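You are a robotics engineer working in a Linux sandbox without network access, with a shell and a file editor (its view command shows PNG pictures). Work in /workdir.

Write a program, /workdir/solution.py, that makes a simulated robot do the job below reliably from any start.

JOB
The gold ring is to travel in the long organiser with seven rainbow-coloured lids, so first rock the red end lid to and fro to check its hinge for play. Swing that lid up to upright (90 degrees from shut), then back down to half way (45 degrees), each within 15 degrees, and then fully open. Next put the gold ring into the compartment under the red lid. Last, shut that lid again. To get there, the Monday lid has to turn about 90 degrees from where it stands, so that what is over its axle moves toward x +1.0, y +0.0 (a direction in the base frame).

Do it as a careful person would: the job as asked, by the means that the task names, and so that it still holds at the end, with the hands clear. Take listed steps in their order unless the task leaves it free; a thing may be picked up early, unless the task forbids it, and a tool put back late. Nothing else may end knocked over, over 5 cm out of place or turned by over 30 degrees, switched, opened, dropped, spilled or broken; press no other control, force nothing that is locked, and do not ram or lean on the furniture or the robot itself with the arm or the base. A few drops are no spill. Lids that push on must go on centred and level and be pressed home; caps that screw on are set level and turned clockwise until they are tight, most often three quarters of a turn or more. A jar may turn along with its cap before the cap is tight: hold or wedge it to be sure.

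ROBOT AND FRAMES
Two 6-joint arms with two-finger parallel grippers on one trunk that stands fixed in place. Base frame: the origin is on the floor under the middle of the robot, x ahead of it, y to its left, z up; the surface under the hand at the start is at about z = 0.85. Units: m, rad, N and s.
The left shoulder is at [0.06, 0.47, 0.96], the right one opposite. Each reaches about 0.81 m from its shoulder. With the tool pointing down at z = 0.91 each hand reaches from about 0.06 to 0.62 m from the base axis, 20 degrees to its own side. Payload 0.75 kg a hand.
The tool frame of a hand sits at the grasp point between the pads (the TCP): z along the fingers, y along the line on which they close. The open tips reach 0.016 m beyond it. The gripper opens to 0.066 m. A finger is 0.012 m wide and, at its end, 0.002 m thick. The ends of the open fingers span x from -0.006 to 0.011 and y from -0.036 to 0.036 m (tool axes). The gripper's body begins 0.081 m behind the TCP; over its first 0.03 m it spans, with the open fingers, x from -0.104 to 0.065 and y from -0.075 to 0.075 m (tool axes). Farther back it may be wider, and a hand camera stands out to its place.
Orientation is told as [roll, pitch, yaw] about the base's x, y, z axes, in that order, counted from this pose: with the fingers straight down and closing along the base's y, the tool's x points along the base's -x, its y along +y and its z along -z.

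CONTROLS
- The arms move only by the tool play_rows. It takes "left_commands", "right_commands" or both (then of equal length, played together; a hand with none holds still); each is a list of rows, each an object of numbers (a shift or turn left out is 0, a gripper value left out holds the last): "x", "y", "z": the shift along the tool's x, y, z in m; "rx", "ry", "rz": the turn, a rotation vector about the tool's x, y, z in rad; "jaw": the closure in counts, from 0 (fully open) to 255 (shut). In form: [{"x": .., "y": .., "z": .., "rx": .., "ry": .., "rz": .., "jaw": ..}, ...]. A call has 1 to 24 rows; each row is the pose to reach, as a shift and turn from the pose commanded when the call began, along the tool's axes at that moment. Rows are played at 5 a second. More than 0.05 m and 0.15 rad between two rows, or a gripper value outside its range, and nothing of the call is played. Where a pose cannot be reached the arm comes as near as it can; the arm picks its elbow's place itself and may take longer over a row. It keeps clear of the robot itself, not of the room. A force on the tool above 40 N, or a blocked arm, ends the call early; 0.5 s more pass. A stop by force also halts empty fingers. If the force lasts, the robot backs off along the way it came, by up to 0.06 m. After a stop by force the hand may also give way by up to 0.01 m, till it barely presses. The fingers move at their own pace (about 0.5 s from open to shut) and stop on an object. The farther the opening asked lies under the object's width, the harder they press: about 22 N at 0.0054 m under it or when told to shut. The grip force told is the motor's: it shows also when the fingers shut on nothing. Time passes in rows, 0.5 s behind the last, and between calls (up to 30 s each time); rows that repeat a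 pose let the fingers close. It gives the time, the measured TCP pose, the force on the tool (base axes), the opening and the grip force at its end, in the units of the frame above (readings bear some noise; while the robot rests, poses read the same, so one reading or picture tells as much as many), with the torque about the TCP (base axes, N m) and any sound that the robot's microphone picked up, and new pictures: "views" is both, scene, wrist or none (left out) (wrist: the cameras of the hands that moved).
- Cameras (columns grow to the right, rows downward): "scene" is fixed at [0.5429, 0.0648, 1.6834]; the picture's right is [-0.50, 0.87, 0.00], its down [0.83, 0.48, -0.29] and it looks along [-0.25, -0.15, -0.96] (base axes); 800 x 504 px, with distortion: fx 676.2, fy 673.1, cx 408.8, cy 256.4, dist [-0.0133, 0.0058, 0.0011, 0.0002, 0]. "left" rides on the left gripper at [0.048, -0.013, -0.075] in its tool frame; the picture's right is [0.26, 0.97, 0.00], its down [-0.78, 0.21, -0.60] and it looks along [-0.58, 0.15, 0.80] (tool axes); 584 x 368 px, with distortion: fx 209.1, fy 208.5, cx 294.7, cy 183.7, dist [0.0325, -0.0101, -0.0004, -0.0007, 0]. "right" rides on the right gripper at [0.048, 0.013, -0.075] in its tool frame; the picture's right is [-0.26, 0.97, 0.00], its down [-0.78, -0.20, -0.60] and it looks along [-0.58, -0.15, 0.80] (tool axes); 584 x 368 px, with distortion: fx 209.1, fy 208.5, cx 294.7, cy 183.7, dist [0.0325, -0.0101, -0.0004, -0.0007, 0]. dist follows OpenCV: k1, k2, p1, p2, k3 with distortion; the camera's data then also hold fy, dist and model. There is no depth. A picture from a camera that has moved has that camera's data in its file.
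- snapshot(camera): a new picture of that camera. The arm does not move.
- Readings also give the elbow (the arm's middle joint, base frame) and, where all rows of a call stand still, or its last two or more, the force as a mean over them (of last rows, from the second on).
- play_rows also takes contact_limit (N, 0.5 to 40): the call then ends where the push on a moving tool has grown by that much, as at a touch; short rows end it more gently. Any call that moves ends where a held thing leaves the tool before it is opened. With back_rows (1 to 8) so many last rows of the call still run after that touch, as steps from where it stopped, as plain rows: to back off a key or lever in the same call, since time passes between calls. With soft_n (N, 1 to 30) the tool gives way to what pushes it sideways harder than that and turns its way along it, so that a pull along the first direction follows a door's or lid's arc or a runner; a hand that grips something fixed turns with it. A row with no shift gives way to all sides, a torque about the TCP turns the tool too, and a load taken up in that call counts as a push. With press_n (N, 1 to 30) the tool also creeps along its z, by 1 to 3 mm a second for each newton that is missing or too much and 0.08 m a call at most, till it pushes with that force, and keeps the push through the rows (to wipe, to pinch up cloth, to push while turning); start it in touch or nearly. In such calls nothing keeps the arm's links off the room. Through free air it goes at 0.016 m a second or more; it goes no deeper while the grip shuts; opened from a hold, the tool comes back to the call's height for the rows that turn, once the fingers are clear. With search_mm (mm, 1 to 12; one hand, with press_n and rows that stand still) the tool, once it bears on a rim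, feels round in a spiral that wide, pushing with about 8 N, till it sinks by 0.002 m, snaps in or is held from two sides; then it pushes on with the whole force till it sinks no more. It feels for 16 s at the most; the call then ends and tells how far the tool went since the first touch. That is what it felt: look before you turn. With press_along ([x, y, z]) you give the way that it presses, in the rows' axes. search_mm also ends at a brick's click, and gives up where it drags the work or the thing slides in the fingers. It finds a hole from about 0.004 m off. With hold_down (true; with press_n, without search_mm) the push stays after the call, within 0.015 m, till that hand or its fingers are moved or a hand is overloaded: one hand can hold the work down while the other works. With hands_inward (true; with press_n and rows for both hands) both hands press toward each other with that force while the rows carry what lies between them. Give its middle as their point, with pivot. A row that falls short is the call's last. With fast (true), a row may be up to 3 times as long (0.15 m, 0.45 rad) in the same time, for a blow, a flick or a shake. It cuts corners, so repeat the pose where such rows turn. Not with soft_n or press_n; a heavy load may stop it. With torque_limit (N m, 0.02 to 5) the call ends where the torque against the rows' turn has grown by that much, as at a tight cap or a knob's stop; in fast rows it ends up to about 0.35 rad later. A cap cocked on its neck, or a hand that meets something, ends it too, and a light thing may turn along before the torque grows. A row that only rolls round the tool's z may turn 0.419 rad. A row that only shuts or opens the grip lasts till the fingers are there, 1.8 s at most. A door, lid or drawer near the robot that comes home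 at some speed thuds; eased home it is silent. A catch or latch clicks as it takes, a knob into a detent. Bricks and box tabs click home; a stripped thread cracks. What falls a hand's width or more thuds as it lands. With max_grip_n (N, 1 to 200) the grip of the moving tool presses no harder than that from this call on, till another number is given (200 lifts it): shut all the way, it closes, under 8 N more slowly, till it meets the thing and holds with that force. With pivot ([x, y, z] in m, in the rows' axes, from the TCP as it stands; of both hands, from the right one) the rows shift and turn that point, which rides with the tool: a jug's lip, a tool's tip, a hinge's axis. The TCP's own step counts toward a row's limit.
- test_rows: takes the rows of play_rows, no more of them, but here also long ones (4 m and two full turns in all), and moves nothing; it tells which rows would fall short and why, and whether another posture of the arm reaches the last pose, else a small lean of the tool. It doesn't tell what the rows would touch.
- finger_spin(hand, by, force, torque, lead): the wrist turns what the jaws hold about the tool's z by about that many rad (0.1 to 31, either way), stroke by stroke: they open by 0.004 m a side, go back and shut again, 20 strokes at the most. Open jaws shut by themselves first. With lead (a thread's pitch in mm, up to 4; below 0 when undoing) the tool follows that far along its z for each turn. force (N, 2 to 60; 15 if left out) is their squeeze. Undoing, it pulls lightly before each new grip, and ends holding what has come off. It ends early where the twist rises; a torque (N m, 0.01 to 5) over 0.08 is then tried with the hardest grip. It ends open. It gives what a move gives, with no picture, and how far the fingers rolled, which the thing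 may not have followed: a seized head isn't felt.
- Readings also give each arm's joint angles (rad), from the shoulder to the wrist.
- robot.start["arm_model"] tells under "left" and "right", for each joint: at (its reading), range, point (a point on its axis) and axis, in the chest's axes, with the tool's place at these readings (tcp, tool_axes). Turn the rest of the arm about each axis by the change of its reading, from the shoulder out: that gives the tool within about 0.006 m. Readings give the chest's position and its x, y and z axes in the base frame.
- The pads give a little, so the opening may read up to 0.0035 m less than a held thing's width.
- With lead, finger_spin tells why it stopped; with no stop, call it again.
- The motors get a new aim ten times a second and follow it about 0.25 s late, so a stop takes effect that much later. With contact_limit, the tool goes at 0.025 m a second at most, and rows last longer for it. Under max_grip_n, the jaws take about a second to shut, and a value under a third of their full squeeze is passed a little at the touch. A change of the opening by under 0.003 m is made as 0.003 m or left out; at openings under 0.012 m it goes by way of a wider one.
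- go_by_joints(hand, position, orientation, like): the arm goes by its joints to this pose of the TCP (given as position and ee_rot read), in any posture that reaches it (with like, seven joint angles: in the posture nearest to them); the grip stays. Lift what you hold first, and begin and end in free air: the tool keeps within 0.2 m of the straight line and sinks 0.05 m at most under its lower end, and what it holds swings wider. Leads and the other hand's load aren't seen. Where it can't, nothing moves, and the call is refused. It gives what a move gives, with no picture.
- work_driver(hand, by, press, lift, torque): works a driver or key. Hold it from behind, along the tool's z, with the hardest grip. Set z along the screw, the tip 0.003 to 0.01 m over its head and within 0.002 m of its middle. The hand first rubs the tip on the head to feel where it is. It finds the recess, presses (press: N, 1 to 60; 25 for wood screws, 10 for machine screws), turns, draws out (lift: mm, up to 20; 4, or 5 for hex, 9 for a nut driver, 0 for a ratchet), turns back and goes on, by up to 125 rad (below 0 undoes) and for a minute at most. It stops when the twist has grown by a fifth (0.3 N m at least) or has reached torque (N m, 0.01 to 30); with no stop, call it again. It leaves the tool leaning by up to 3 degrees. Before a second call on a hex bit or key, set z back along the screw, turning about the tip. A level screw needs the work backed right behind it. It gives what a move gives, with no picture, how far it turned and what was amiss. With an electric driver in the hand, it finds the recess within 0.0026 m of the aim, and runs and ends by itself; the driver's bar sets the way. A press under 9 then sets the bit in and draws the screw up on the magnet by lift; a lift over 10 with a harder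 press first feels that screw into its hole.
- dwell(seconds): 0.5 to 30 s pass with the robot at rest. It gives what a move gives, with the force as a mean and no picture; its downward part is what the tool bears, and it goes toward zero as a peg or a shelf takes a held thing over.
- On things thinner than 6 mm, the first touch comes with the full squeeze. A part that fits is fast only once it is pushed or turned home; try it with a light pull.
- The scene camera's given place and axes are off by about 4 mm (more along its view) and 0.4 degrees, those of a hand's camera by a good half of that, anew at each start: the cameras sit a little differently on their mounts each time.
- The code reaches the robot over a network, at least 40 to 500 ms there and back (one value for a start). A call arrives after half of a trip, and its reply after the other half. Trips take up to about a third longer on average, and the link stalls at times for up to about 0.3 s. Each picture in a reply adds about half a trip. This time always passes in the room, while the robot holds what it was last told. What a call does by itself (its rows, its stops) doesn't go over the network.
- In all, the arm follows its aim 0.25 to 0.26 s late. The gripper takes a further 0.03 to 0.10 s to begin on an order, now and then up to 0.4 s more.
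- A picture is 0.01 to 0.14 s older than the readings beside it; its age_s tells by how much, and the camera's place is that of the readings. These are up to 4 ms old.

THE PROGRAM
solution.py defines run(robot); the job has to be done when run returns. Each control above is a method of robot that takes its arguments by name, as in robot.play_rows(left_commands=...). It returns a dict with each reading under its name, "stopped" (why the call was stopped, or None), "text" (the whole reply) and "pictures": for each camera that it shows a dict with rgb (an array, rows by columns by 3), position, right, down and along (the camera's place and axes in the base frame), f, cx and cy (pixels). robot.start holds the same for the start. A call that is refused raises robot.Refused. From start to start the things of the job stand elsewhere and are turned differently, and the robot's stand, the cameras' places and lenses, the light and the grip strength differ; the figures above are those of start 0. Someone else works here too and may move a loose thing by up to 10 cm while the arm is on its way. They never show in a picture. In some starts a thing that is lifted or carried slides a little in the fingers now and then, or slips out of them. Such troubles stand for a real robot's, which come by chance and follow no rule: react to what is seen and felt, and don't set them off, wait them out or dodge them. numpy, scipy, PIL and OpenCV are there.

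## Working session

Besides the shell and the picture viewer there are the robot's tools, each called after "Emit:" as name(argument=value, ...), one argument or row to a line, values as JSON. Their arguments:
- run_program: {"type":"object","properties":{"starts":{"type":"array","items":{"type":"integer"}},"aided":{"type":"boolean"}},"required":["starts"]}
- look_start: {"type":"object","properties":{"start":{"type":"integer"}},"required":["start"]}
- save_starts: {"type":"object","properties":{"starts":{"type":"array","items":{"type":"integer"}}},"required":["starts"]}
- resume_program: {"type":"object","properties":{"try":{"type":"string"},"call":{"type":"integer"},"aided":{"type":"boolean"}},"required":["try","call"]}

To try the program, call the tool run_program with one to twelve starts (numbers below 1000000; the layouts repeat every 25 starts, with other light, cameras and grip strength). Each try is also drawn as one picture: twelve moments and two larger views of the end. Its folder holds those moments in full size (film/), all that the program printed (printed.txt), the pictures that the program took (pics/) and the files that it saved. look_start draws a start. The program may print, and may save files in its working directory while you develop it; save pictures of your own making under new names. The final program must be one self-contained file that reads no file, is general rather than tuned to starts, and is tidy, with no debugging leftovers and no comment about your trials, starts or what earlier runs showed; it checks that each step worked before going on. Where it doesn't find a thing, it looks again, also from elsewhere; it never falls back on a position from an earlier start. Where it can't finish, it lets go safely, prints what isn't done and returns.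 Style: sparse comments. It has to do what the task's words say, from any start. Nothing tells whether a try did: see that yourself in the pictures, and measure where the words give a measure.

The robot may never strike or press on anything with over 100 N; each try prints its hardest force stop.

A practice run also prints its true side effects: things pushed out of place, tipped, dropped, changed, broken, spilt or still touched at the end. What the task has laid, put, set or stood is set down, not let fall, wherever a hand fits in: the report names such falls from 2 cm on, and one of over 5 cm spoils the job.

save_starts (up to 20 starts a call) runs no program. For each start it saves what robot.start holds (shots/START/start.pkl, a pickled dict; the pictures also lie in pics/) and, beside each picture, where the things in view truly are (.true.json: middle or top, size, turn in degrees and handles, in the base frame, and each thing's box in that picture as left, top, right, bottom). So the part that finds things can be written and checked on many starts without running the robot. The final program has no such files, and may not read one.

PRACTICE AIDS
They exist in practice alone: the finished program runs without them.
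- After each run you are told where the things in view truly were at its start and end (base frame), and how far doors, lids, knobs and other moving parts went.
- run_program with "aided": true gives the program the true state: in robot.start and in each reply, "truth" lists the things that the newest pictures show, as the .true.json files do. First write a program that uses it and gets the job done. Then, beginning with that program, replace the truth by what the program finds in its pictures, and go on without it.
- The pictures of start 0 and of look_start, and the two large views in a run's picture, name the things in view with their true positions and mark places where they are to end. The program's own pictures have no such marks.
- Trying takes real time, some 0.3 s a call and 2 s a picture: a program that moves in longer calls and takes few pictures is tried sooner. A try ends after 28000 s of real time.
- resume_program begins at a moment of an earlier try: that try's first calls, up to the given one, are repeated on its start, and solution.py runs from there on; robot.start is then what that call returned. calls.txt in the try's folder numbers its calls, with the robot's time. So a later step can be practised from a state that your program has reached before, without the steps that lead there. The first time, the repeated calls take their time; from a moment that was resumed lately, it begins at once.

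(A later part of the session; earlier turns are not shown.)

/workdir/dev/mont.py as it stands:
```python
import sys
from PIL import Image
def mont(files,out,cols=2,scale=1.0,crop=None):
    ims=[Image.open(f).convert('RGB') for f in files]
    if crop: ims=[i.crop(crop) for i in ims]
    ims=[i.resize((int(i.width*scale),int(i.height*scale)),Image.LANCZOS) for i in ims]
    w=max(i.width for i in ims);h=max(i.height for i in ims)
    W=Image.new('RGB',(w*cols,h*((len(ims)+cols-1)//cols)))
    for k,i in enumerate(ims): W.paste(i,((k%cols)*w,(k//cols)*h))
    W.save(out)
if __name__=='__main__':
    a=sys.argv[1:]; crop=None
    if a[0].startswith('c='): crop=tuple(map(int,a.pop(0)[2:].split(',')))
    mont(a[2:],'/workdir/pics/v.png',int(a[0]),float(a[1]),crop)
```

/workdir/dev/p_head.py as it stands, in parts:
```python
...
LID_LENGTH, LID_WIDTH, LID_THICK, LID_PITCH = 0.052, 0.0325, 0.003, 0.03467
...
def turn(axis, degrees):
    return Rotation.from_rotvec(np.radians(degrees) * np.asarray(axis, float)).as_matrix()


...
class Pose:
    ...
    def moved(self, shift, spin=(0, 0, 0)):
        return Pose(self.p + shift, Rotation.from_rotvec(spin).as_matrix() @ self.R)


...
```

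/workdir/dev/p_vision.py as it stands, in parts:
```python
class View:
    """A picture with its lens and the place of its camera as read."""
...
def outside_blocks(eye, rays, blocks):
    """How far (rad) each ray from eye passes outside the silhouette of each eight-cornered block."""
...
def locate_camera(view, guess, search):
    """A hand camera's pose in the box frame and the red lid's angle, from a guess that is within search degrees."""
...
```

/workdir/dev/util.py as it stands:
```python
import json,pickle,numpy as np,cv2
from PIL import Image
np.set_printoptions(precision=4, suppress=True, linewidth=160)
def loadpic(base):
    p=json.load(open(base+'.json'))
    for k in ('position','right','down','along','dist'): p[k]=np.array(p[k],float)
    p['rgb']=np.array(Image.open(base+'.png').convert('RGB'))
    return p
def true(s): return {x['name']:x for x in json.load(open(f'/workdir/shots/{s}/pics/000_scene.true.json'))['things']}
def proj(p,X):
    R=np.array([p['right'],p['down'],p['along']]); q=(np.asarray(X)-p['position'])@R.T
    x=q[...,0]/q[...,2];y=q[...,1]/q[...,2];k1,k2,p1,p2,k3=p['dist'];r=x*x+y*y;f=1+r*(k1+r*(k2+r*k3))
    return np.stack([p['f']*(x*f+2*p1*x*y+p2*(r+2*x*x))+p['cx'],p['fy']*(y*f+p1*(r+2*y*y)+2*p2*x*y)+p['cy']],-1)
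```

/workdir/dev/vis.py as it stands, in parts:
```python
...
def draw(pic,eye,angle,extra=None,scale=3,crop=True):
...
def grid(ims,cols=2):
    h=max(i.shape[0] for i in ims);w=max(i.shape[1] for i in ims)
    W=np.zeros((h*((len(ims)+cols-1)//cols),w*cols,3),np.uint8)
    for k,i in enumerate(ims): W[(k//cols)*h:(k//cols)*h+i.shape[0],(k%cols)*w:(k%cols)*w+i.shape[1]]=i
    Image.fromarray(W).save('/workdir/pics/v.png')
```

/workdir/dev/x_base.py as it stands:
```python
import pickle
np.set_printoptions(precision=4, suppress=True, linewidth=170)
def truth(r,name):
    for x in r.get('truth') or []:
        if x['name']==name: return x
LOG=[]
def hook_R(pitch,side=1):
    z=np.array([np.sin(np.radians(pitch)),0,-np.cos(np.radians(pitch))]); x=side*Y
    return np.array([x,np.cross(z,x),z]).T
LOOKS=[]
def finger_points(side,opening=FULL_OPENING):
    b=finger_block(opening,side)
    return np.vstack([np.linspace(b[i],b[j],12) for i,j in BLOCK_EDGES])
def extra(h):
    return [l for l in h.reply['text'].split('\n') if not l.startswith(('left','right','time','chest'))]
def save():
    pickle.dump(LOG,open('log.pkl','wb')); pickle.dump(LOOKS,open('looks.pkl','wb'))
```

View /workdir/pics/v.png

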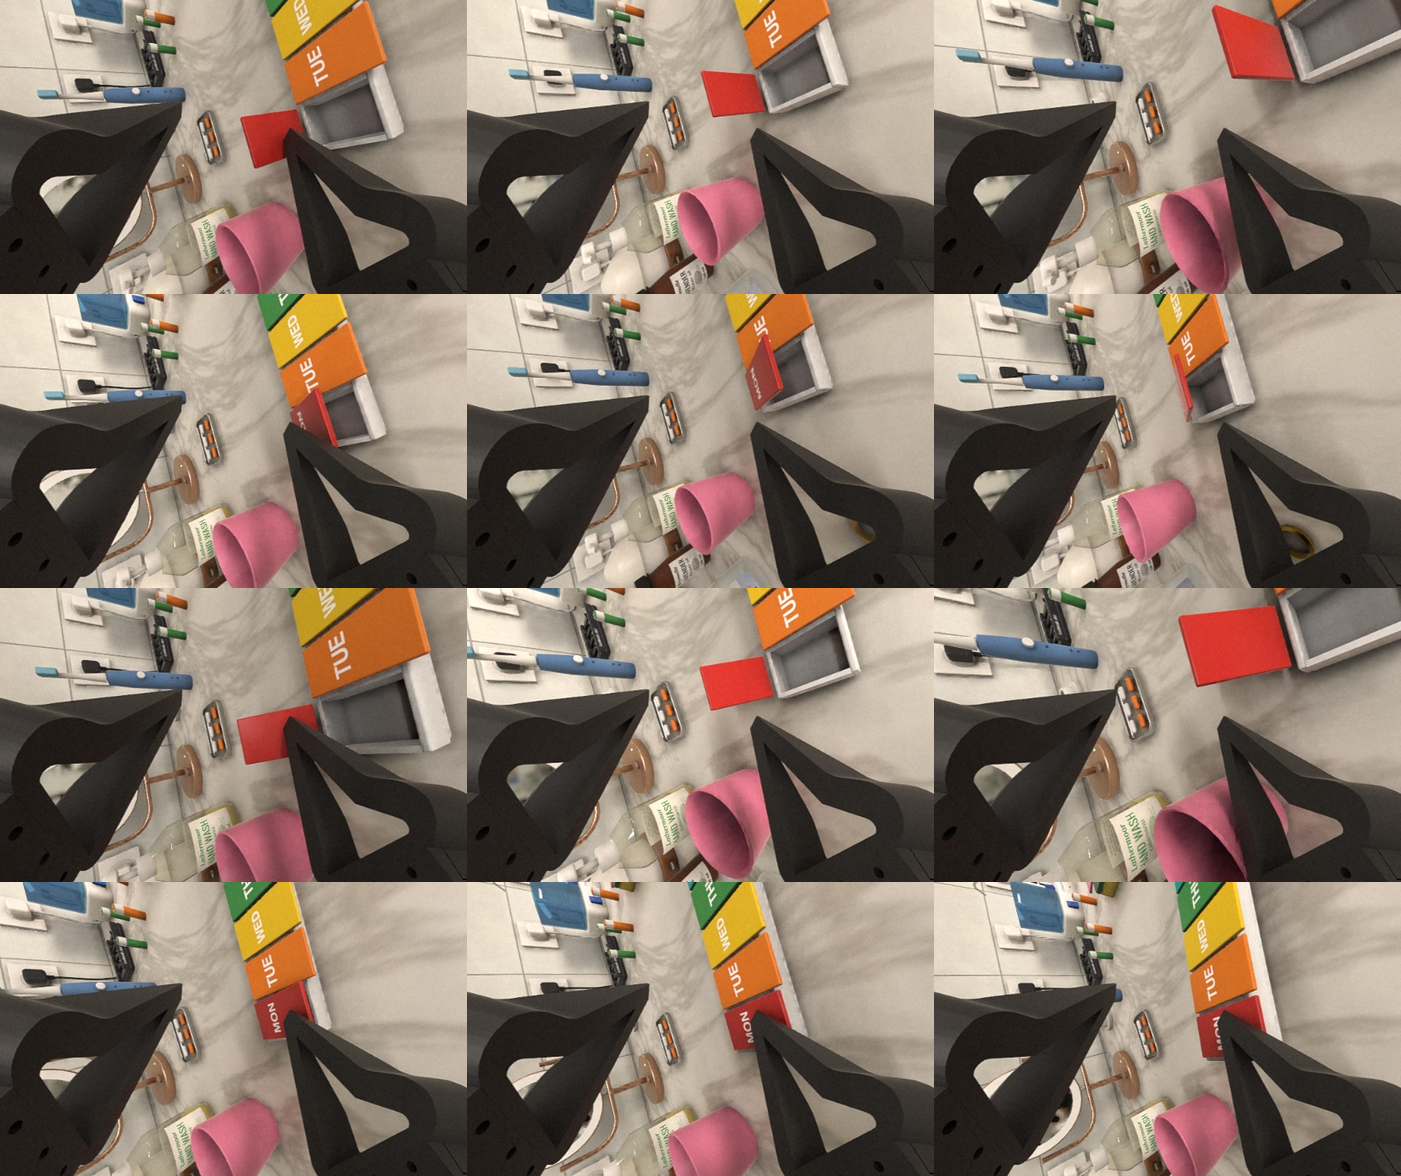

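```bash
cd /workdir; python3 dev/mont.py c=290,110,440,250 3 3 $(ls runs/017_start17/pics/*left.png | tail -3)
```

```text
(no output)
```

View /workdir/pics/v.png

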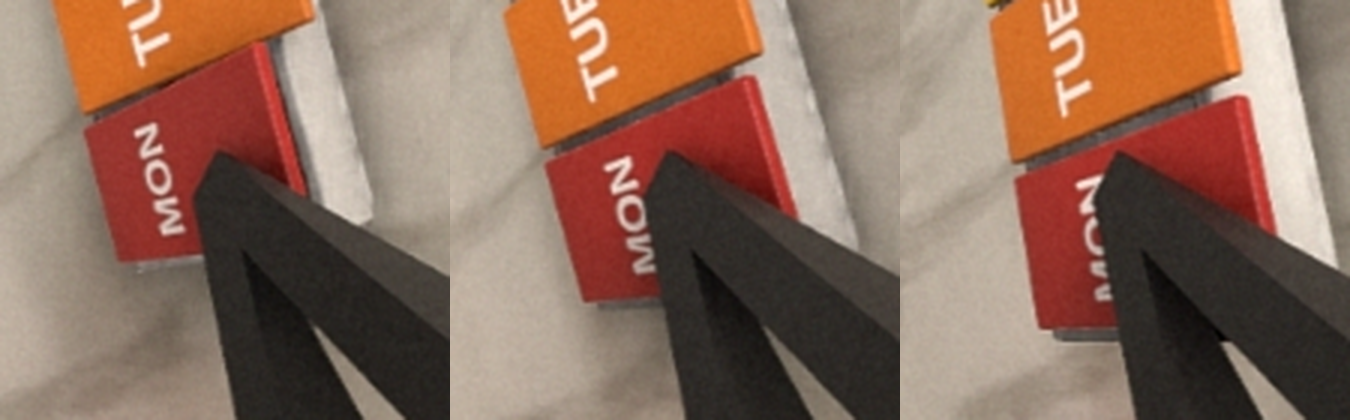

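```bash
cd /workdir/dev; cat > l1.py <<'E'
from vis import *
import sys,time
LK=pickle.load(open('/workdir/runs/017_start0/looks.pkl','rb'))
ims=[]
for i in (0,3,7,9,13,15):
    l=LK[i]; v=View(l['pic']); t=time.time(); r=locate_camera(v,Pose(*l['guess']),l['search']); 
    print(l['tag'],time.time()-t,r and (r[1],r[2]),l['truth'])
    if r is None: continue
    ims.append(draw(l['pic'],r[0],r[1],r[3][0]))
grid(ims)
E
python3 l1.py
```

```text
hold 0.22382545471191406 (np.float64(0.5025139977422133), np.float64(0.90956749672346)) (-0.0, [0.503, -0.036, 0.874], (-90.0, 0))
hook low 0.24826741218566895 (np.float64(0.360667535217319), np.float64(0.6168958742632613)) (-0.0, [0.512, -0.026, 0.874], (-90.0, 0))
turned 0.24209356307983398 (np.float64(55.357870152365614), np.float64(0.7790432801822323)) (57.9, [0.511, -0.025, 0.874], (-90.0, 0))
at 90 0.27234625816345215 (np.float64(95.78389723930495), np.float64(0.8714859437751004)) (93.8, [0.512, -0.025, 0.874], (-90.0, 0))
off 0.241074800491333 (np.float64(46.53202968516541), np.float64(0.7855917667238422)) (45.7, [0.511, -0.024, 0.874], (-90.0, 0))
at 120 0.258770227432251 (np.float64(124.58885660370944), np.float64(0.8637469586374696)) (120.0, [0.514, -0.024, 0.874], (-91.0, 3))
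```

View /workdir/pics/v.png

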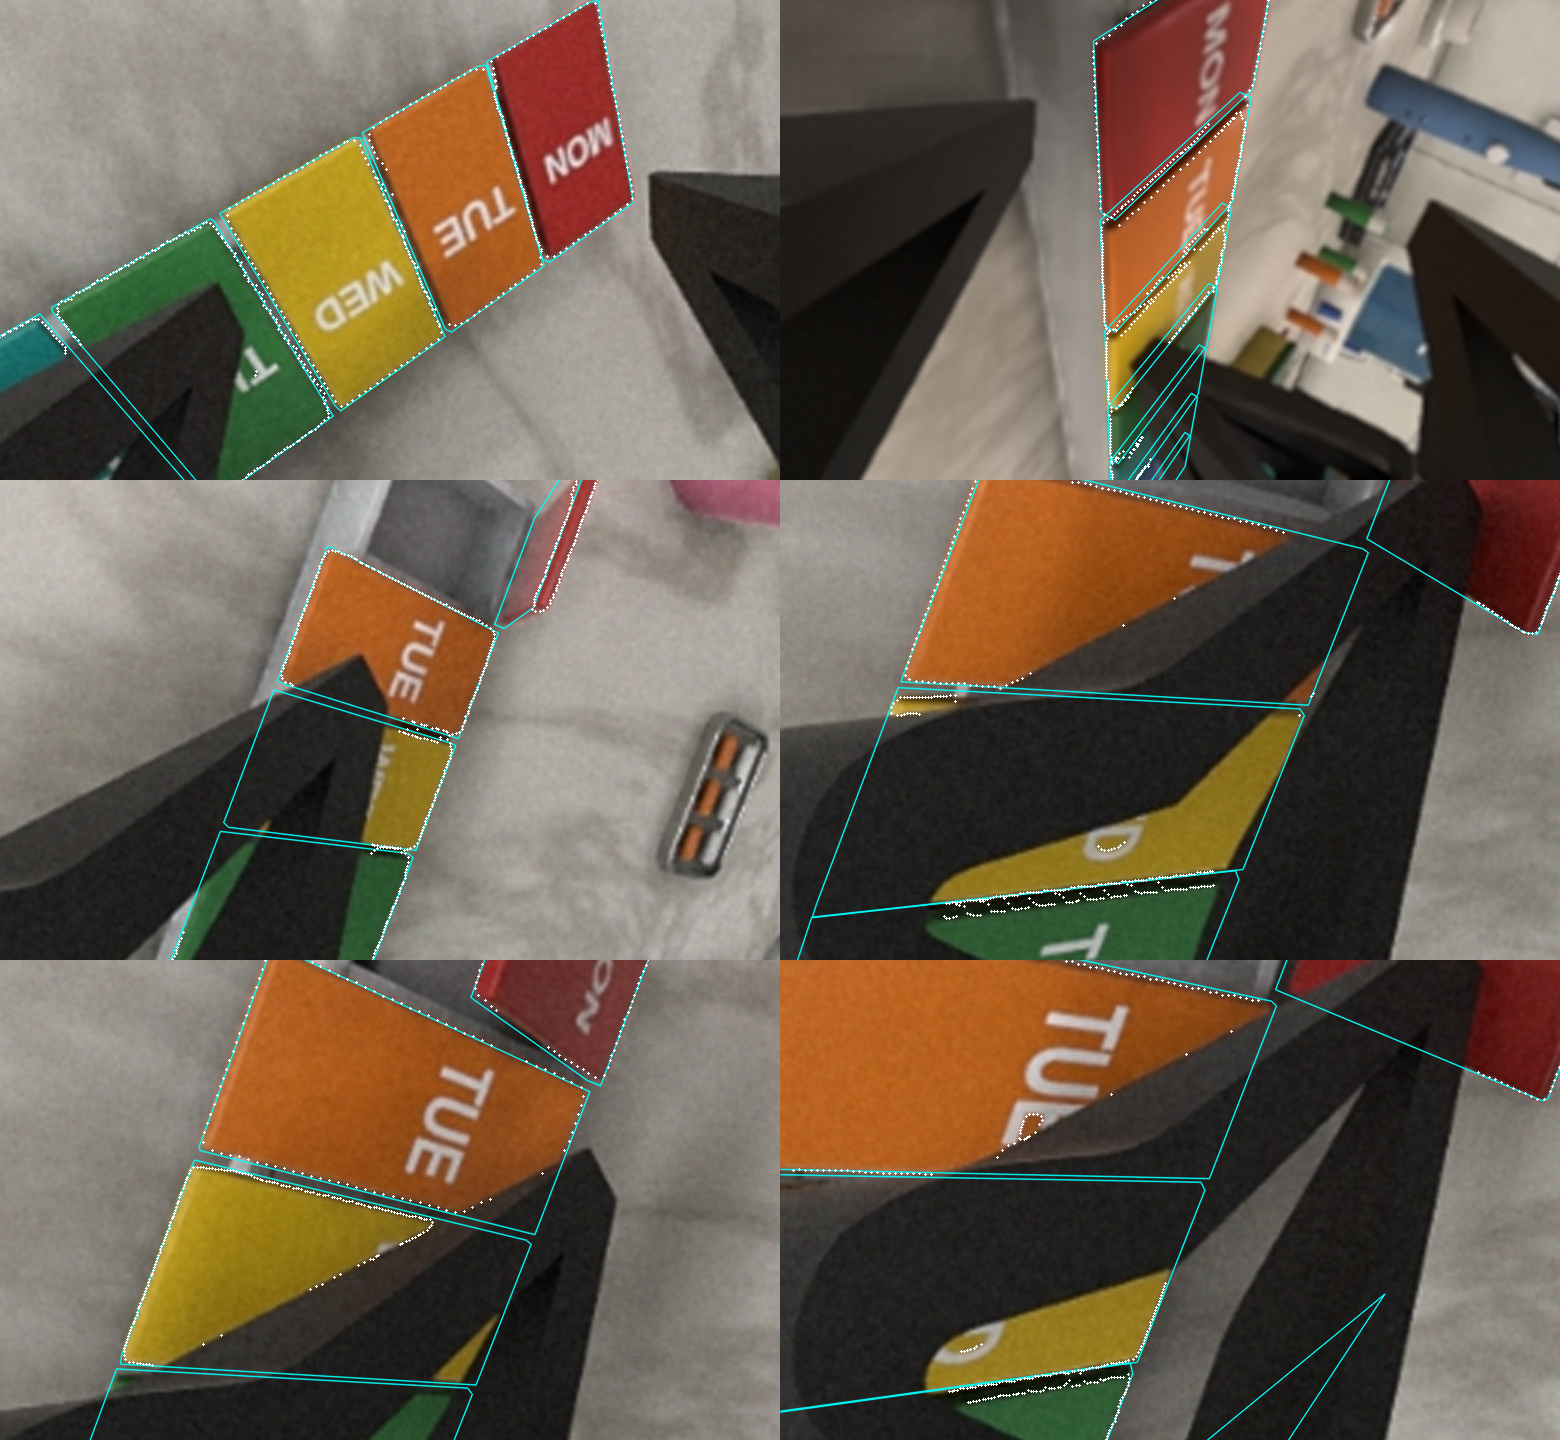

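```bash
cd /workdir/dev; cat > ba.py <<'E'
from vis import *
import sys,time
from scipy.sparse import lil_matrix
data=[]
for d in sys.argv[1:]:
  for l in pickle.load(open(f'/workdir/runs/{d}/looks.pkl','rb')):
    if l['truth'][0] is None or (l['truth'][2] and l['truth'][2][1]>0): continue
    v=View(l['pic']); r=locate_camera(v,Pose(*l['guess']),l['search'])
    if r is None: continue
    rays,lids,fit=r[3]; keep=np.abs(fit.fun[:-7])<4
    data.append((l['tag'],v.f,r[0],l['truth'][0],rays[keep],lids[keep]))
print(len(data))
names='len back wtop wbot thick z0 wred bias'.split()
g0=np.array([52,0,32.5,13,3,0,32.5,0.0])
def gaps(g,f,eye,rays,lids,angle):
    L,b,wt,wb,th,z0,wr=g[:7]/1e3
    def block(wt,wb): return np.array([[x,s*(wt if z else wb)/2,z0+z*th] for x in (-L,b) for s in (-1,1) for z in (0,1)])
    blocks=block(wt,0.013)[None]-np.arange(7)[:,None,None]*LID_PITCH*Y
    blocks[0]=(block(wr,wr) if angle>10 else block(wt,0.013))@turn(Y,angle).T
    out=outside_blocks(eye.p,rays@eye.R.T,blocks)
    near=np.abs(eye.p[1]+np.arange(7)*LID_PITCH)
    hid=np.where(near[None]<near[lids][:,None],-out,-1).max(1)
    return f*np.maximum(out[np.arange(len(lids)),lids],hid)-g[7]
def res(x):
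    return np.concatenate([gaps(x[:8],f,eye.moved(x[8+6*i:11+6*i]/1e3,x[11+6*i:14+6*i]/100),rays,lids,a) for i,(t,f,eye,a,rays,lids) in enumerate(data)]+[(x[:8]-g0)*0.3])
n=sum(len(d[5]) for d in data); S=lil_matrix((n+8,8+6*len(data))); S[:,:8]=1; o=0
for i,d in enumerate(data): S[o:o+len(d[5]),8+6*i:14+6*i]=1; o+=len(d[5])
x0=np.r_[g0,np.zeros(6*len(data))]
print('before',np.mean(np.abs(res(x0))<0.5),np.mean(np.abs(res(x0))<1))
fit=least_squares(res,x0,loss='cauchy',f_scale=0.5,jac_sparsity=S,max_nfev=60)
print(dict(zip(names,fit.x[:8].round(2))),np.mean(np.abs(fit.fun)<0.5),np.mean(np.abs(fit.fun)<1))
o=0
for i,d in enumerate(data):
    r=fit.fun[o:o+len(d[5])]; o+=len(d[5]); print(d[0],d[3],fit.x[8+6*i:14+6*i].round(1),round(np.mean(np.abs(r)<1),2))
E
time python3 ba.py 017_start0 017_start17 015_start0
```

```text
46
before 0.5455184843289815 0.6956349729658446
{'len': np.float64(52.43), 'back': np.float64(-0.96), 'wtop': np.float64(32.02), 'wbot': np.float64(13.0), 'thick': np.float64(1.79), 'z0': np.float64(1.25), 'wred': np.float64(31.95), 'bias': np.float64(0.4)} 0.608070684425689 0.7649127434172931
hold -0.0 [-0.2 -0.   0.1  0.   0.2 -0. ] 0.89
hook high -0.0 [ 0.  -0.1  0.  -0.1  0.  -0.1] 0.78
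hook mid -0.0 [ 0.  -0.1  0.1 -0.1 -0.  -0.1] 0.62
hook low -0.0 [ 0.1 -0.1  0.1 -0.1 -0.   0. ] 0.56
popped 57.9 [-0.1 -0.2 -0.3 -0.1  0.2 -0. ] 0.76
raised 57.9 [-0.1 -0.  -0.1 -0.1  0.1 -0.1] 0.83
let go 57.9 [-0.2 -0.   0.   0.1  0.2 -0. ] 0.93
turned 57.9 [-0.1  0.   0.   0.   0.1 -0. ] 0.78
aside 57.9 [-0.2  0.  -0.1 -0.   0.2 -0. ] 0.9
at 90 93.8 [-0.3  0.  -0.2 -0.1  0.3  0. ] 0.95
off 94.3 [-0.3  0.  -0.  -0.1  0.3 -0. ] 0.84
aside 94.3 [-0.1  0.1  0.1 -0.   0.1  0.1] 0.7
at 45 45.7 [-0.2 -0.  -0.  -0.1  0.2 -0.1] 0.82
off 45.7 [-0.2  0.   0.2 -0.   0.2 -0.3] 0.87
aside 45.7 [ 0.1 -0.   0.1  0.2  0.2 -0.3] 0.82
off 120.0 [-0.3  0.   0.1 -0.   0.3 -0. ] 0.89
at 20 18.2 [-0.  -0.  -0.   0.1  0.2 -0.2] 0.84
down 4.3 [-0.  -0.  -0.1  0.   0.2 -0.1] 0.88
end -0.0 [-0.2  0.   0.  -0.   0.2 -0. ] 0.85
hold -0.0 [-0.2 -0.   0.1  0.1  0.2  0. ] 0.85
hook high -0.0 [-0.  -0.2  0.  -0.2  0.  -0.2] 0.71
hook mid 0.0 [-0.  -0.2 -0.  -0.1  0.  -0.1] 0.68
hook low -0.0 [-0.1 -0.1 -0.  -0.   0.  -0.1] 0.62
popped 45.0 [-0.1 -0.1 -0.1 -0.1  0.1 -0. ] 0.79
raised 45.0 [ 0.1  0.   0.1 -0.  -0.1 -0.1] 0.67
let go 45.0 [-0.1 -0.   0.   0.   0.2 -0. ] 0.88
turned 45.0 [-0.1 -0.  -0.1 -0.   0.1 -0. ] 0.74
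aside 45.0 [-0.2 -0.  -0.2 -0.1  0.2  0. ] 0.61
at 90 92.4 [-0.2 -0.  -0.1 -0.1  0.2  0. ] 0.76
at 45 39.2 [-0.2  0.1 -0.1 -0.   0.2  0.1] 0.81
aside 38.8 [-0.1 -0.  -0.   0.   0.1 -0.1] 0.57
at 20 17.9 [-0.  -0.  -0.   0.1  0.1 -0.1] 0.8
down 4.4 [ 0.   0.  -0.1  0.   0.1 -0. ] 0.75
hold -0.0 [-0.2 -0.   0.1  0.   0.2 -0. ] 0.9
hook high -0.0 [ 0.1 -0.1  0.  -0.1  0.  -0.1] 0.79
hook mid -0.0 [ 0.1 -0.   0.1 -0.1  0.   0. ] 0.57
hook low -0.0 [ 0.1 -0.1  0.1 -0.1 -0.  -0. ] 0.57
popped 52.2 [-0.2 -0.2 -0.3 -0.2  0.2 -0. ] 0.77
raised 52.2 [-0.2 -0.1 -0.2 -0.1  0.1 -0.1] 0.83
let go 52.2 [-0.2 -0.   0.1  0.1  0.2 -0.1] 0.94
turned 52.2 [-0.1 -0.   0.  -0.1  0.  -0.2] 0.67
aside 52.2 [-0.3  0.1 -0.1  0.   0.1 -0.3] 0.5
at 45 72.1 [ 0.  -0.1  0.  -0.2  0.1 -0.2] 0.69
aside 62.5 [-0.3  0.  -0.1 -0.   0.2 -0.3] 0.57
at 120 120.0 [-0.1 -0.1  0.  -0.1  0.1 -0.2] 0.7
aside 120.0 [ 0.2 -0.  -0.1 -0.1 -0.1  0.2] 0.6
real	0m30.340s
user	0m35.164s
sys	0m0.485s
```

```bash
cd /workdir/dev; ls; wc -l p_*.py x_base.py e9.py; cat p_head.py p_vision.py
```

```text
alog.py
ba.py
base.py
e1.py
e2.py
e3.py
e4.py
e5.py
e6.py
e7.py
e8.py
e9.py
fing.py
geo.py
ik1.py
ik2.py
l1.py
mont.py
p_arm.py
p_hand.py
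p_head.py
p_vision.py
rep.sh
t1.py
t2.py
t3.py
tips.py
util.py
vis.py
x_base.py
x_base_old.py
   34 p_arm.py
  124 p_hand.py
   58 p_head.py
  262 p_vision.py
   17 x_base.py
   61 e9.py
  556 total
"""Rock the red lid of the pill organiser, put the gold ring under it and shut it."""
import itertools

import cv2
import numpy as np
from scipy.optimize import least_squares
from scipy.spatial.transform import Rotation

COUNTER_Z = 0.85
DOWN = np.diag([-1.0, 1.0, -1.0])
X, Y, Z = np.eye(3)
TIP_X, TIP_Z = 0.0037, 0.016
FULL_OPENING = 0.066

# Box frame: origin mid-hinge of the red lid, x away from the lids' tabs, y toward the red end.
BOX_HEIGHT, BOX_DEPTH = 0.024, 0.045
LID_LENGTH, LID_WIDTH, LID_THICK, LID_PITCH = 0.052, 0.0325, 0.003, 0.03467
LID_HUES = np.array([1.0, 24.0, 47.0, 125.0, 174.0, 222.0, 270.0])
LID_HUE_SPAN = np.array([13.0, 11.0, 13.0, 28.0, 20.0, 20.0, 24.0])
LID_MIN_SAT = np.array([0.42, 0.48, 0.48, 0.25, 0.3, 0.33, 0.25])


def turn(axis, degrees):
    return Rotation.from_rotvec(np.radians(degrees) * np.asarray(axis, float)).as_matrix()


def rotvec(matrix):
    return Rotation.from_matrix(matrix).as_rotvec()


def unit(v):
    return v / np.linalg.norm(v, axis=-1, keepdims=True)


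class Pose:
    def __init__(self, p=(0, 0, 0), R=np.eye(3)):
        self.p, self.R = np.array(p, float), np.array(R, float)

    def __mul__(self, other):
        return Pose(self(other.p), self.R @ other.R)

    def __call__(self, points):
        return np.asarray(points, float) @ self.R.T + self.p

    def inv(self):
        return Pose(-self.p @ self.R, self.R.T)

    def moved(self, shift, spin=(0, 0, 0)):
        return Pose(self.p + shift, Rotation.from_rotvec(spin).as_matrix() @ self.R)


def between(a, b, shift, spin):
    """Evenly spaced poses from after a up to b."""
    way, twist = b.p - a.p, rotvec(b.R @ a.R.T)
    count = max(1, int(np.ceil(max(np.linalg.norm(way) / shift, np.linalg.norm(twist) / spin))))
    return [a.moved(way * i / count, twist * i / count) for i in range(1, count + 1)]


class View:
    """A picture with its lens and the place of its camera as read."""

    def __init__(self, picture):
        axes = np.array([picture['right'], picture['down'], picture['along']]).T
        self.pose = Pose(picture['position'], Rotation.from_matrix(axes).as_matrix())
        self.f = picture['f']
        self.K = np.array([[self.f, 0, picture['cx']], [0, picture.get('fy', self.f), picture['cy']], [0, 0, 1]])
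        self.dist = np.array(picture.get('dist', np.zeros(5)), float)
        rgb = picture['rgb'].astype(np.float32)
        top, low = rgb.max(2), rgb.min(2)
        pale = (top > 0.6 * np.percentile(top, 90)) & (top - low < 0.35 * top)
        white = np.median(rgb[pale], 0) if pale.any() else np.full(3, 180.0)
        self.rgb = cv2.GaussianBlur(rgb / white.astype(np.float32), (0, 0), 0.6)
        self.hue, self.sat, self.value = cv2.split(cv2.cvtColor(self.rgb, cv2.COLOR_RGB2HSV))
        self.dark = (self.value < 0.42) & (self.sat * self.value < 0.09)

    def pixels(self, points):
        """Pixels of points given in the camera's frame."""
        points = np.asarray(points, float)
        flat = cv2.projectPoints(points.reshape(-1, 1, 3), np.zeros(3), np.zeros(3), self.K, self.dist)[0]
        return flat.reshape(points.shape[:-1] + (2,))

    def rays(self, pixels):
        flat = cv2.undistortPoints(np.asarray(pixels, float).reshape(-1, 1, 2), self.K, self.dist)[:, 0]
        return unit(np.c_[flat, np.ones(len(flat))])


def sample(image, pixels):
    pixels = np.asarray(pixels, np.float32)
    grid = pixels.reshape(-1, 1, 2) if pixels.ndim == 2 else pixels
    out = cv2.remap(image, grid[..., 0], grid[..., 1], cv2.INTER_LINEAR, borderMode=cv2.BORDER_REPLICATE)
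    return out[:, 0] if pixels.ndim == 2 else out


def outline(view, mask):
    """Sub-pixel outline of a blob, without the parts on the picture's edge, and what lies outside it."""
    contour = max(cv2.findContours(mask.astype(np.uint8), cv2.RETR_EXTERNAL, cv2.CHAIN_APPROX_NONE)[0], key=len)
    points = contour[:, 0].astype(float)
    tangent = np.roll(points, -2, 0) - np.roll(points, 2, 0)
    normal = np.c_[-tangent[:, 1], tangent[:, 0]] / np.maximum(np.linalg.norm(tangent, axis=1), 1e-6)[:, None]
    steps = np.arange(-2.0, 3.01, 0.5)
    profile = sample(view.rgb, points[:, None] + steps[None, :, None] * normal[:, None])
    inner, outer = profile[:, 0], profile[:, -1]
    share = np.einsum('nsc,nc->ns', profile - outer[:, None], inner - outer)
    share /= np.maximum(((inner - outer) ** 2).sum(1), 1e-6)[:, None]
    points = points + normal * (steps[0] - 0.25 + 0.5 * share.clip(0, 1).sum(1))[:, None]
    size = np.array(mask.shape[::-1])
    keep = ((points > 3) & (points < size - 4)).all(1)
    return points[keep], outer[keep]


def lid_blobs(view):
    """Patches that have the colour of a lid: (lid number, mask)."""
    blobs = []
    for k, hue in enumerate(LID_HUES):
        off = np.abs((view.hue - hue + 180) % 360 - 180)
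        mask = (off < LID_HUE_SPAN[k]) & (view.sat > LID_MIN_SAT[k]) & (view.sat * view.value > 0.11)
        mask = cv2.morphologyEx(mask.astype(np.uint8), cv2.MORPH_OPEN, np.ones((3, 3), np.uint8))
        count, labels, stats, _ = cv2.connectedComponentsWithStats(mask)
        blobs += [(k, labels == i) for i in range(1, count) if stats[i, cv2.CC_STAT_AREA] >= 25]
    return blobs


LID_CORNERS = np.array(list(itertools.product((-LID_LENGTH, 0), (-LID_WIDTH / 2, LID_WIDTH / 2), (0, LID_THICK))))
BLOCK_EDGES = np.array([(i, j) for i in range(8) for j in range(i) if bin(i ^ j).count('1') == 1])


def outside_blocks(eye, rays, blocks):
    """How far (rad) each ray from eye passes outside the silhouette of each eight-cornered block."""
    corners = blocks - eye
    normals = unit(np.cross(corners[:, BLOCK_EDGES[:, 0]], corners[:, BLOCK_EDGES[:, 1]]))
    sides = np.einsum('kec,kvc->kev', normals, corners)
    on_rim = (sides.max(2) < 1e-9) | (sides.min(2) > -1e-9)
    normals = normals * -np.sign(sides.sum(2))[..., None]
    return np.where(on_rim, (rays @ normals.reshape(-1, 3).T).reshape(-1, len(blocks), 12), -1).max(2)


def lid_gaps(eye, rays, lids, angle):
    """How far (rad) each ray passes outside the visible part of its lid; all in the box frame."""
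    blocks = LID_CORNERS[None] - np.arange(7)[:, None, None] * LID_PITCH * Y
    # The shut lids' side faces lie in shadow, so they are tucked out of sight.
    blocks[:, ::2, 1] -= 0.6 * LID_CORNERS[::2, 1]
    blocks[0] = LID_CORNERS @ turn(Y, angle).T
    outside = outside_blocks(eye, rays, blocks)
    nearness = np.abs(eye[1] + np.arange(7) * LID_PITCH)
    hidden = np.where(nearness[None] < nearness[lids][:, None], -outside, -1).max(1)
    return np.maximum(outside[np.arange(len(lids)), lids], hidden)


def finger_block(opening, side):
    """The last 25 mm of a finger in the tool frame."""
    tip = itertools.product((-0.0012, 0.0085), (0.0, 0.0017), [TIP_Z])
    back = itertools.product((-0.0091, 0.0138), (0.0018, 0.0117), [TIP_Z - 0.025])
    corners = np.array([c for pair in zip(back, tip) for c in pair])
    return (corners + opening / 2 * Y) * [1, side, 1]


def find_mount(view, mount, opening):
    """The hand camera's true place on the tool, from the fingertips in its picture, or None."""
    dark = cv2.morphologyEx(view.dark.astype(np.uint8), cv2.MORPH_OPEN, np.ones((3, 3), np.uint8))
    labels = cv2.connectedComponents(dark)[1]
    fingers = []
    for side in (-1, 1):
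        tip, body = view.pixels(mount.inv()([[TIP_X, side * (opening / 2 + 0.001), TIP_Z],
                                             [0.005, side * (opening / 2 + 0.005), 0]]))
        label = labels[int(body[1]), int(body[0])]
        if label == 0:
            return None
        points, beyond = outline(view, labels == label)
        points = points[(np.linalg.norm(points - tip, axis=1) < 28) & (beyond.min(1) > 0.5)]
        if len(points) < 50:
            return None
        fingers.append((view.rays(points) @ mount.R.T, finger_block(opening, side)[None]))

    def gaps(shift):
        return np.concatenate([view.f * outside_blocks(mount.p + shift, rays, block)[:, 0] for rays, block in fingers])

    fit = least_squares(gaps, np.zeros(3), loss='soft_l1', f_scale=0.5, x_scale=0.001)
    return mount.moved(fit.x) if np.percentile(np.abs(fit.fun), 80) < 0.6 else None


def blob_rays(view, mask, count=40):
    pick = np.linspace(0, len(rows) - 1, count).astype(int)
    return view.rays(np.c_[columns[pick], rows[pick]])


def edge_rays(view, blobs):
    """Rays along the lids' own edges, leaving out where the robot hides them."""
    rays, lids = [np.zeros((0, 3))], [np.zeros(0, int)]
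    near_robot = cv2.dilate(cv2.morphologyEx(view.dark.astype(np.uint8), cv2.MORPH_OPEN, np.ones((4, 4), np.uint8)),
                            np.ones((7, 7), np.uint8))
    for k, mask in blobs:
        hull = cv2.convexHull(cv2.findNonZero(mask.astype(np.uint8)))
        points, _ = outline(view, cv2.fillConvexPoly(np.zeros(mask.shape, np.uint8), hull, 1))
        points = points[near_robot[points[:, 1].astype(int), points[:, 0].astype(int)] == 0]
        points = points[::max(1, len(points) // 90)]
        if len(points):
            rays.append(view.rays(points))
            lids.append(np.full(len(points), k))
    return np.vstack(rays), np.concatenate(lids)


def blobs_on_lids(view, blobs, eye, angle, slack):
    kept = []
    for k, mask in blobs:
        rays = blob_rays(view, mask) @ eye.R.T
        if np.mean(lid_gaps(eye.p, rays, np.full(len(rays), k), angle) < slack) > 0.7:
            kept.append((k, mask))
    return kept


def find_box(view):
    """The box's pose from the fixed camera, or None."""
    blobs = lid_blobs(view)
    top = COUNTER_Z + BOX_HEIGHT + LID_THICK
    spots = []
    for k, mask in blobs:
        rays = blob_rays(view, mask, 200) @ view.pose.R.T
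        reach = (top - view.pose.p[2]) / rays[:, 2]
        share = mask.sum() * (reach.mean() / view.f) ** 2 / (LID_LENGTH * LID_WIDTH)
        if 0.4 < share < 1.4:
            spots.append((k, (view.pose.p + rays * reach[:, None]).mean(0)))
    best, most = None, 2
    for (i, a), (j, b) in itertools.combinations(spots, 2):
        if i == j or abs(np.linalg.norm(a - b) - (j - i) * LID_PITCH) > 0.006:
            continue
        along = unit(a - b)
        first = a + i * LID_PITCH * along
        support = len({k for k, c in spots if np.linalg.norm(first - k * LID_PITCH * along - c) < 0.007})
        if support + 0.01 * (j - i) > most and support >= 3:
            back = np.cross(along, Z)
            most = support + 0.01 * (j - i)
            best = Pose(first + LID_LENGTH / 2 * back - LID_THICK * Z, np.array([back, along, Z]).T)
    if best is None:
        return None
    blobs = blobs_on_lids(view, [b for b in blobs if b[0] > 0], best.inv() * view.pose, 0, 0.01)
    rays, lids = edge_rays(view, blobs)
    if len(rays) < 40:
        return None

    def gaps(v):
        eye = best.moved([v[0], v[1], 0], v[2] * Z).inv() * view.pose
        return view.f * lid_gaps(eye.p, rays @ eye.R.T, lids, 0)

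    v = least_squares(gaps, np.zeros(3), loss='soft_l1', f_scale=0.7, x_scale=[0.001, 0.001, 0.01]).x
    return best.moved([v[0], v[1], 0], v[2] * Z)


def lid_angle(view, blobs, eye):
    """The red lid's opening in degrees that fits the red in the picture best, and how well (0 to 1)."""
    red = np.zeros(view.dark.shape, bool)
    for k, mask in blobs:
        if k == 0:
            red |= mask
    rows, columns = np.mgrid[0:red.shape[0]:2, 0:red.shape[1]:2].reshape(2, -1)
    rays = view.rays(np.c_[columns, rows]) @ eye.R.T
    centre = np.array([0, 0, 0.0]) - eye.p
    near = np.linalg.norm(np.cross(rays, centre), axis=1) < LID_LENGTH + 0.008
    near &= (rays @ centre > 0) & ~view.dark[rows, columns]
    rays, is_red = rays[near], red[rows, columns][near]
    if is_red.sum() < 4:
        return None, 0.0
    angles = np.arange(-2, 126, 2.0)
    scores = []
    for angle in angles:
        frame = turn(Y, angle)
        start, way = eye.p @ frame, rays @ frame
        with np.errstate(divide='ignore', invalid='ignore'):
            a, b = (LID_CORNERS[0] - start) / way, (LID_CORNERS[-1] - start) / way
        hit = np.minimum(a, b).max(1) < np.maximum(a, b).min(1)
        scores.append((hit & is_red).sum() / (hit | is_red).sum())
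    return angles[np.argmax(scores)], max(scores)


def locate_camera(view, guess, search):
    """A hand camera's pose in the box frame and the red lid's angle, from a guess that is within search degrees."""
    everything = lid_blobs(view)
    shut = [b for b in everything if b[0] > 0]
    blobs = blobs_on_lids(view, shut, guess, 0, np.radians(search + 3))
    if len({k for k, _ in blobs}) < 3:
        return None
    rays = np.vstack([blob_rays(view, mask, 20) for _, mask in blobs])
    lids = np.repeat([k for k, _ in blobs], 20)
    weights = np.repeat([min(mask.sum(), 300) for _, mask in blobs], 20)

    def overlap(eye):
        return weights @ np.exp(-(lid_gaps(eye.p, rays @ eye.R.T, lids, 0).clip(0) / 0.03) ** 2)

    pans = np.radians(np.arange(-search, search + 0.1, 2.0))
    eye = max((guess.moved(0, guess.R @ [a, b, 0]) for a in pans for b in pans), key=overlap)
    angle, v = None, np.zeros(7)
    v[3:6] = rotvec(eye.R @ guess.R.T)
    prior = np.array([0.015] * 3 + [0.08] * 3 + [1.0])
    for slack, scale in ((0.06, 3.0), (0.015, 1.0), (0.015, 0.5)):
        blobs = blobs_on_lids(view, shut, eye, 0, slack)
        if scale < 3:
            if angle is None:
                angle, match = lid_angle(view, everything, eye)
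                angle = angle if match > 0.3 else None
            if angle is not None:
                blobs += blobs_on_lids(view, [b for b in everything if b[0] == 0], eye, angle + np.degrees(v[6]), 0.04)
        rays, lids = edge_rays(view, blobs)
        if len(rays) < 50 or len(set(lids)) < 3:
            return None

        def gaps(v):
            eye = guess.moved(v[:3], v[3:6])
            return np.r_[view.f * lid_gaps(eye.p, rays @ eye.R.T, lids, (angle or 0) + np.degrees(v[6])), v / prior]

        fit = least_squares(gaps, v, loss='cauchy' if scale < 3 else 'soft_l1', f_scale=scale,
                            x_scale=prior / 10, max_nfev=25)
        v = fit.x
        eye = guess.moved(v[:3], v[3:6])
    good = np.mean(np.abs(fit.fun[:-7]) < 1.0)
    if good < 0.55:
        return None
    seen = angle is not None and (lids == 0).sum() > 15
    return eye, angle + np.degrees(v[6]) if seen else None, good, (rays, lids, fit)
```

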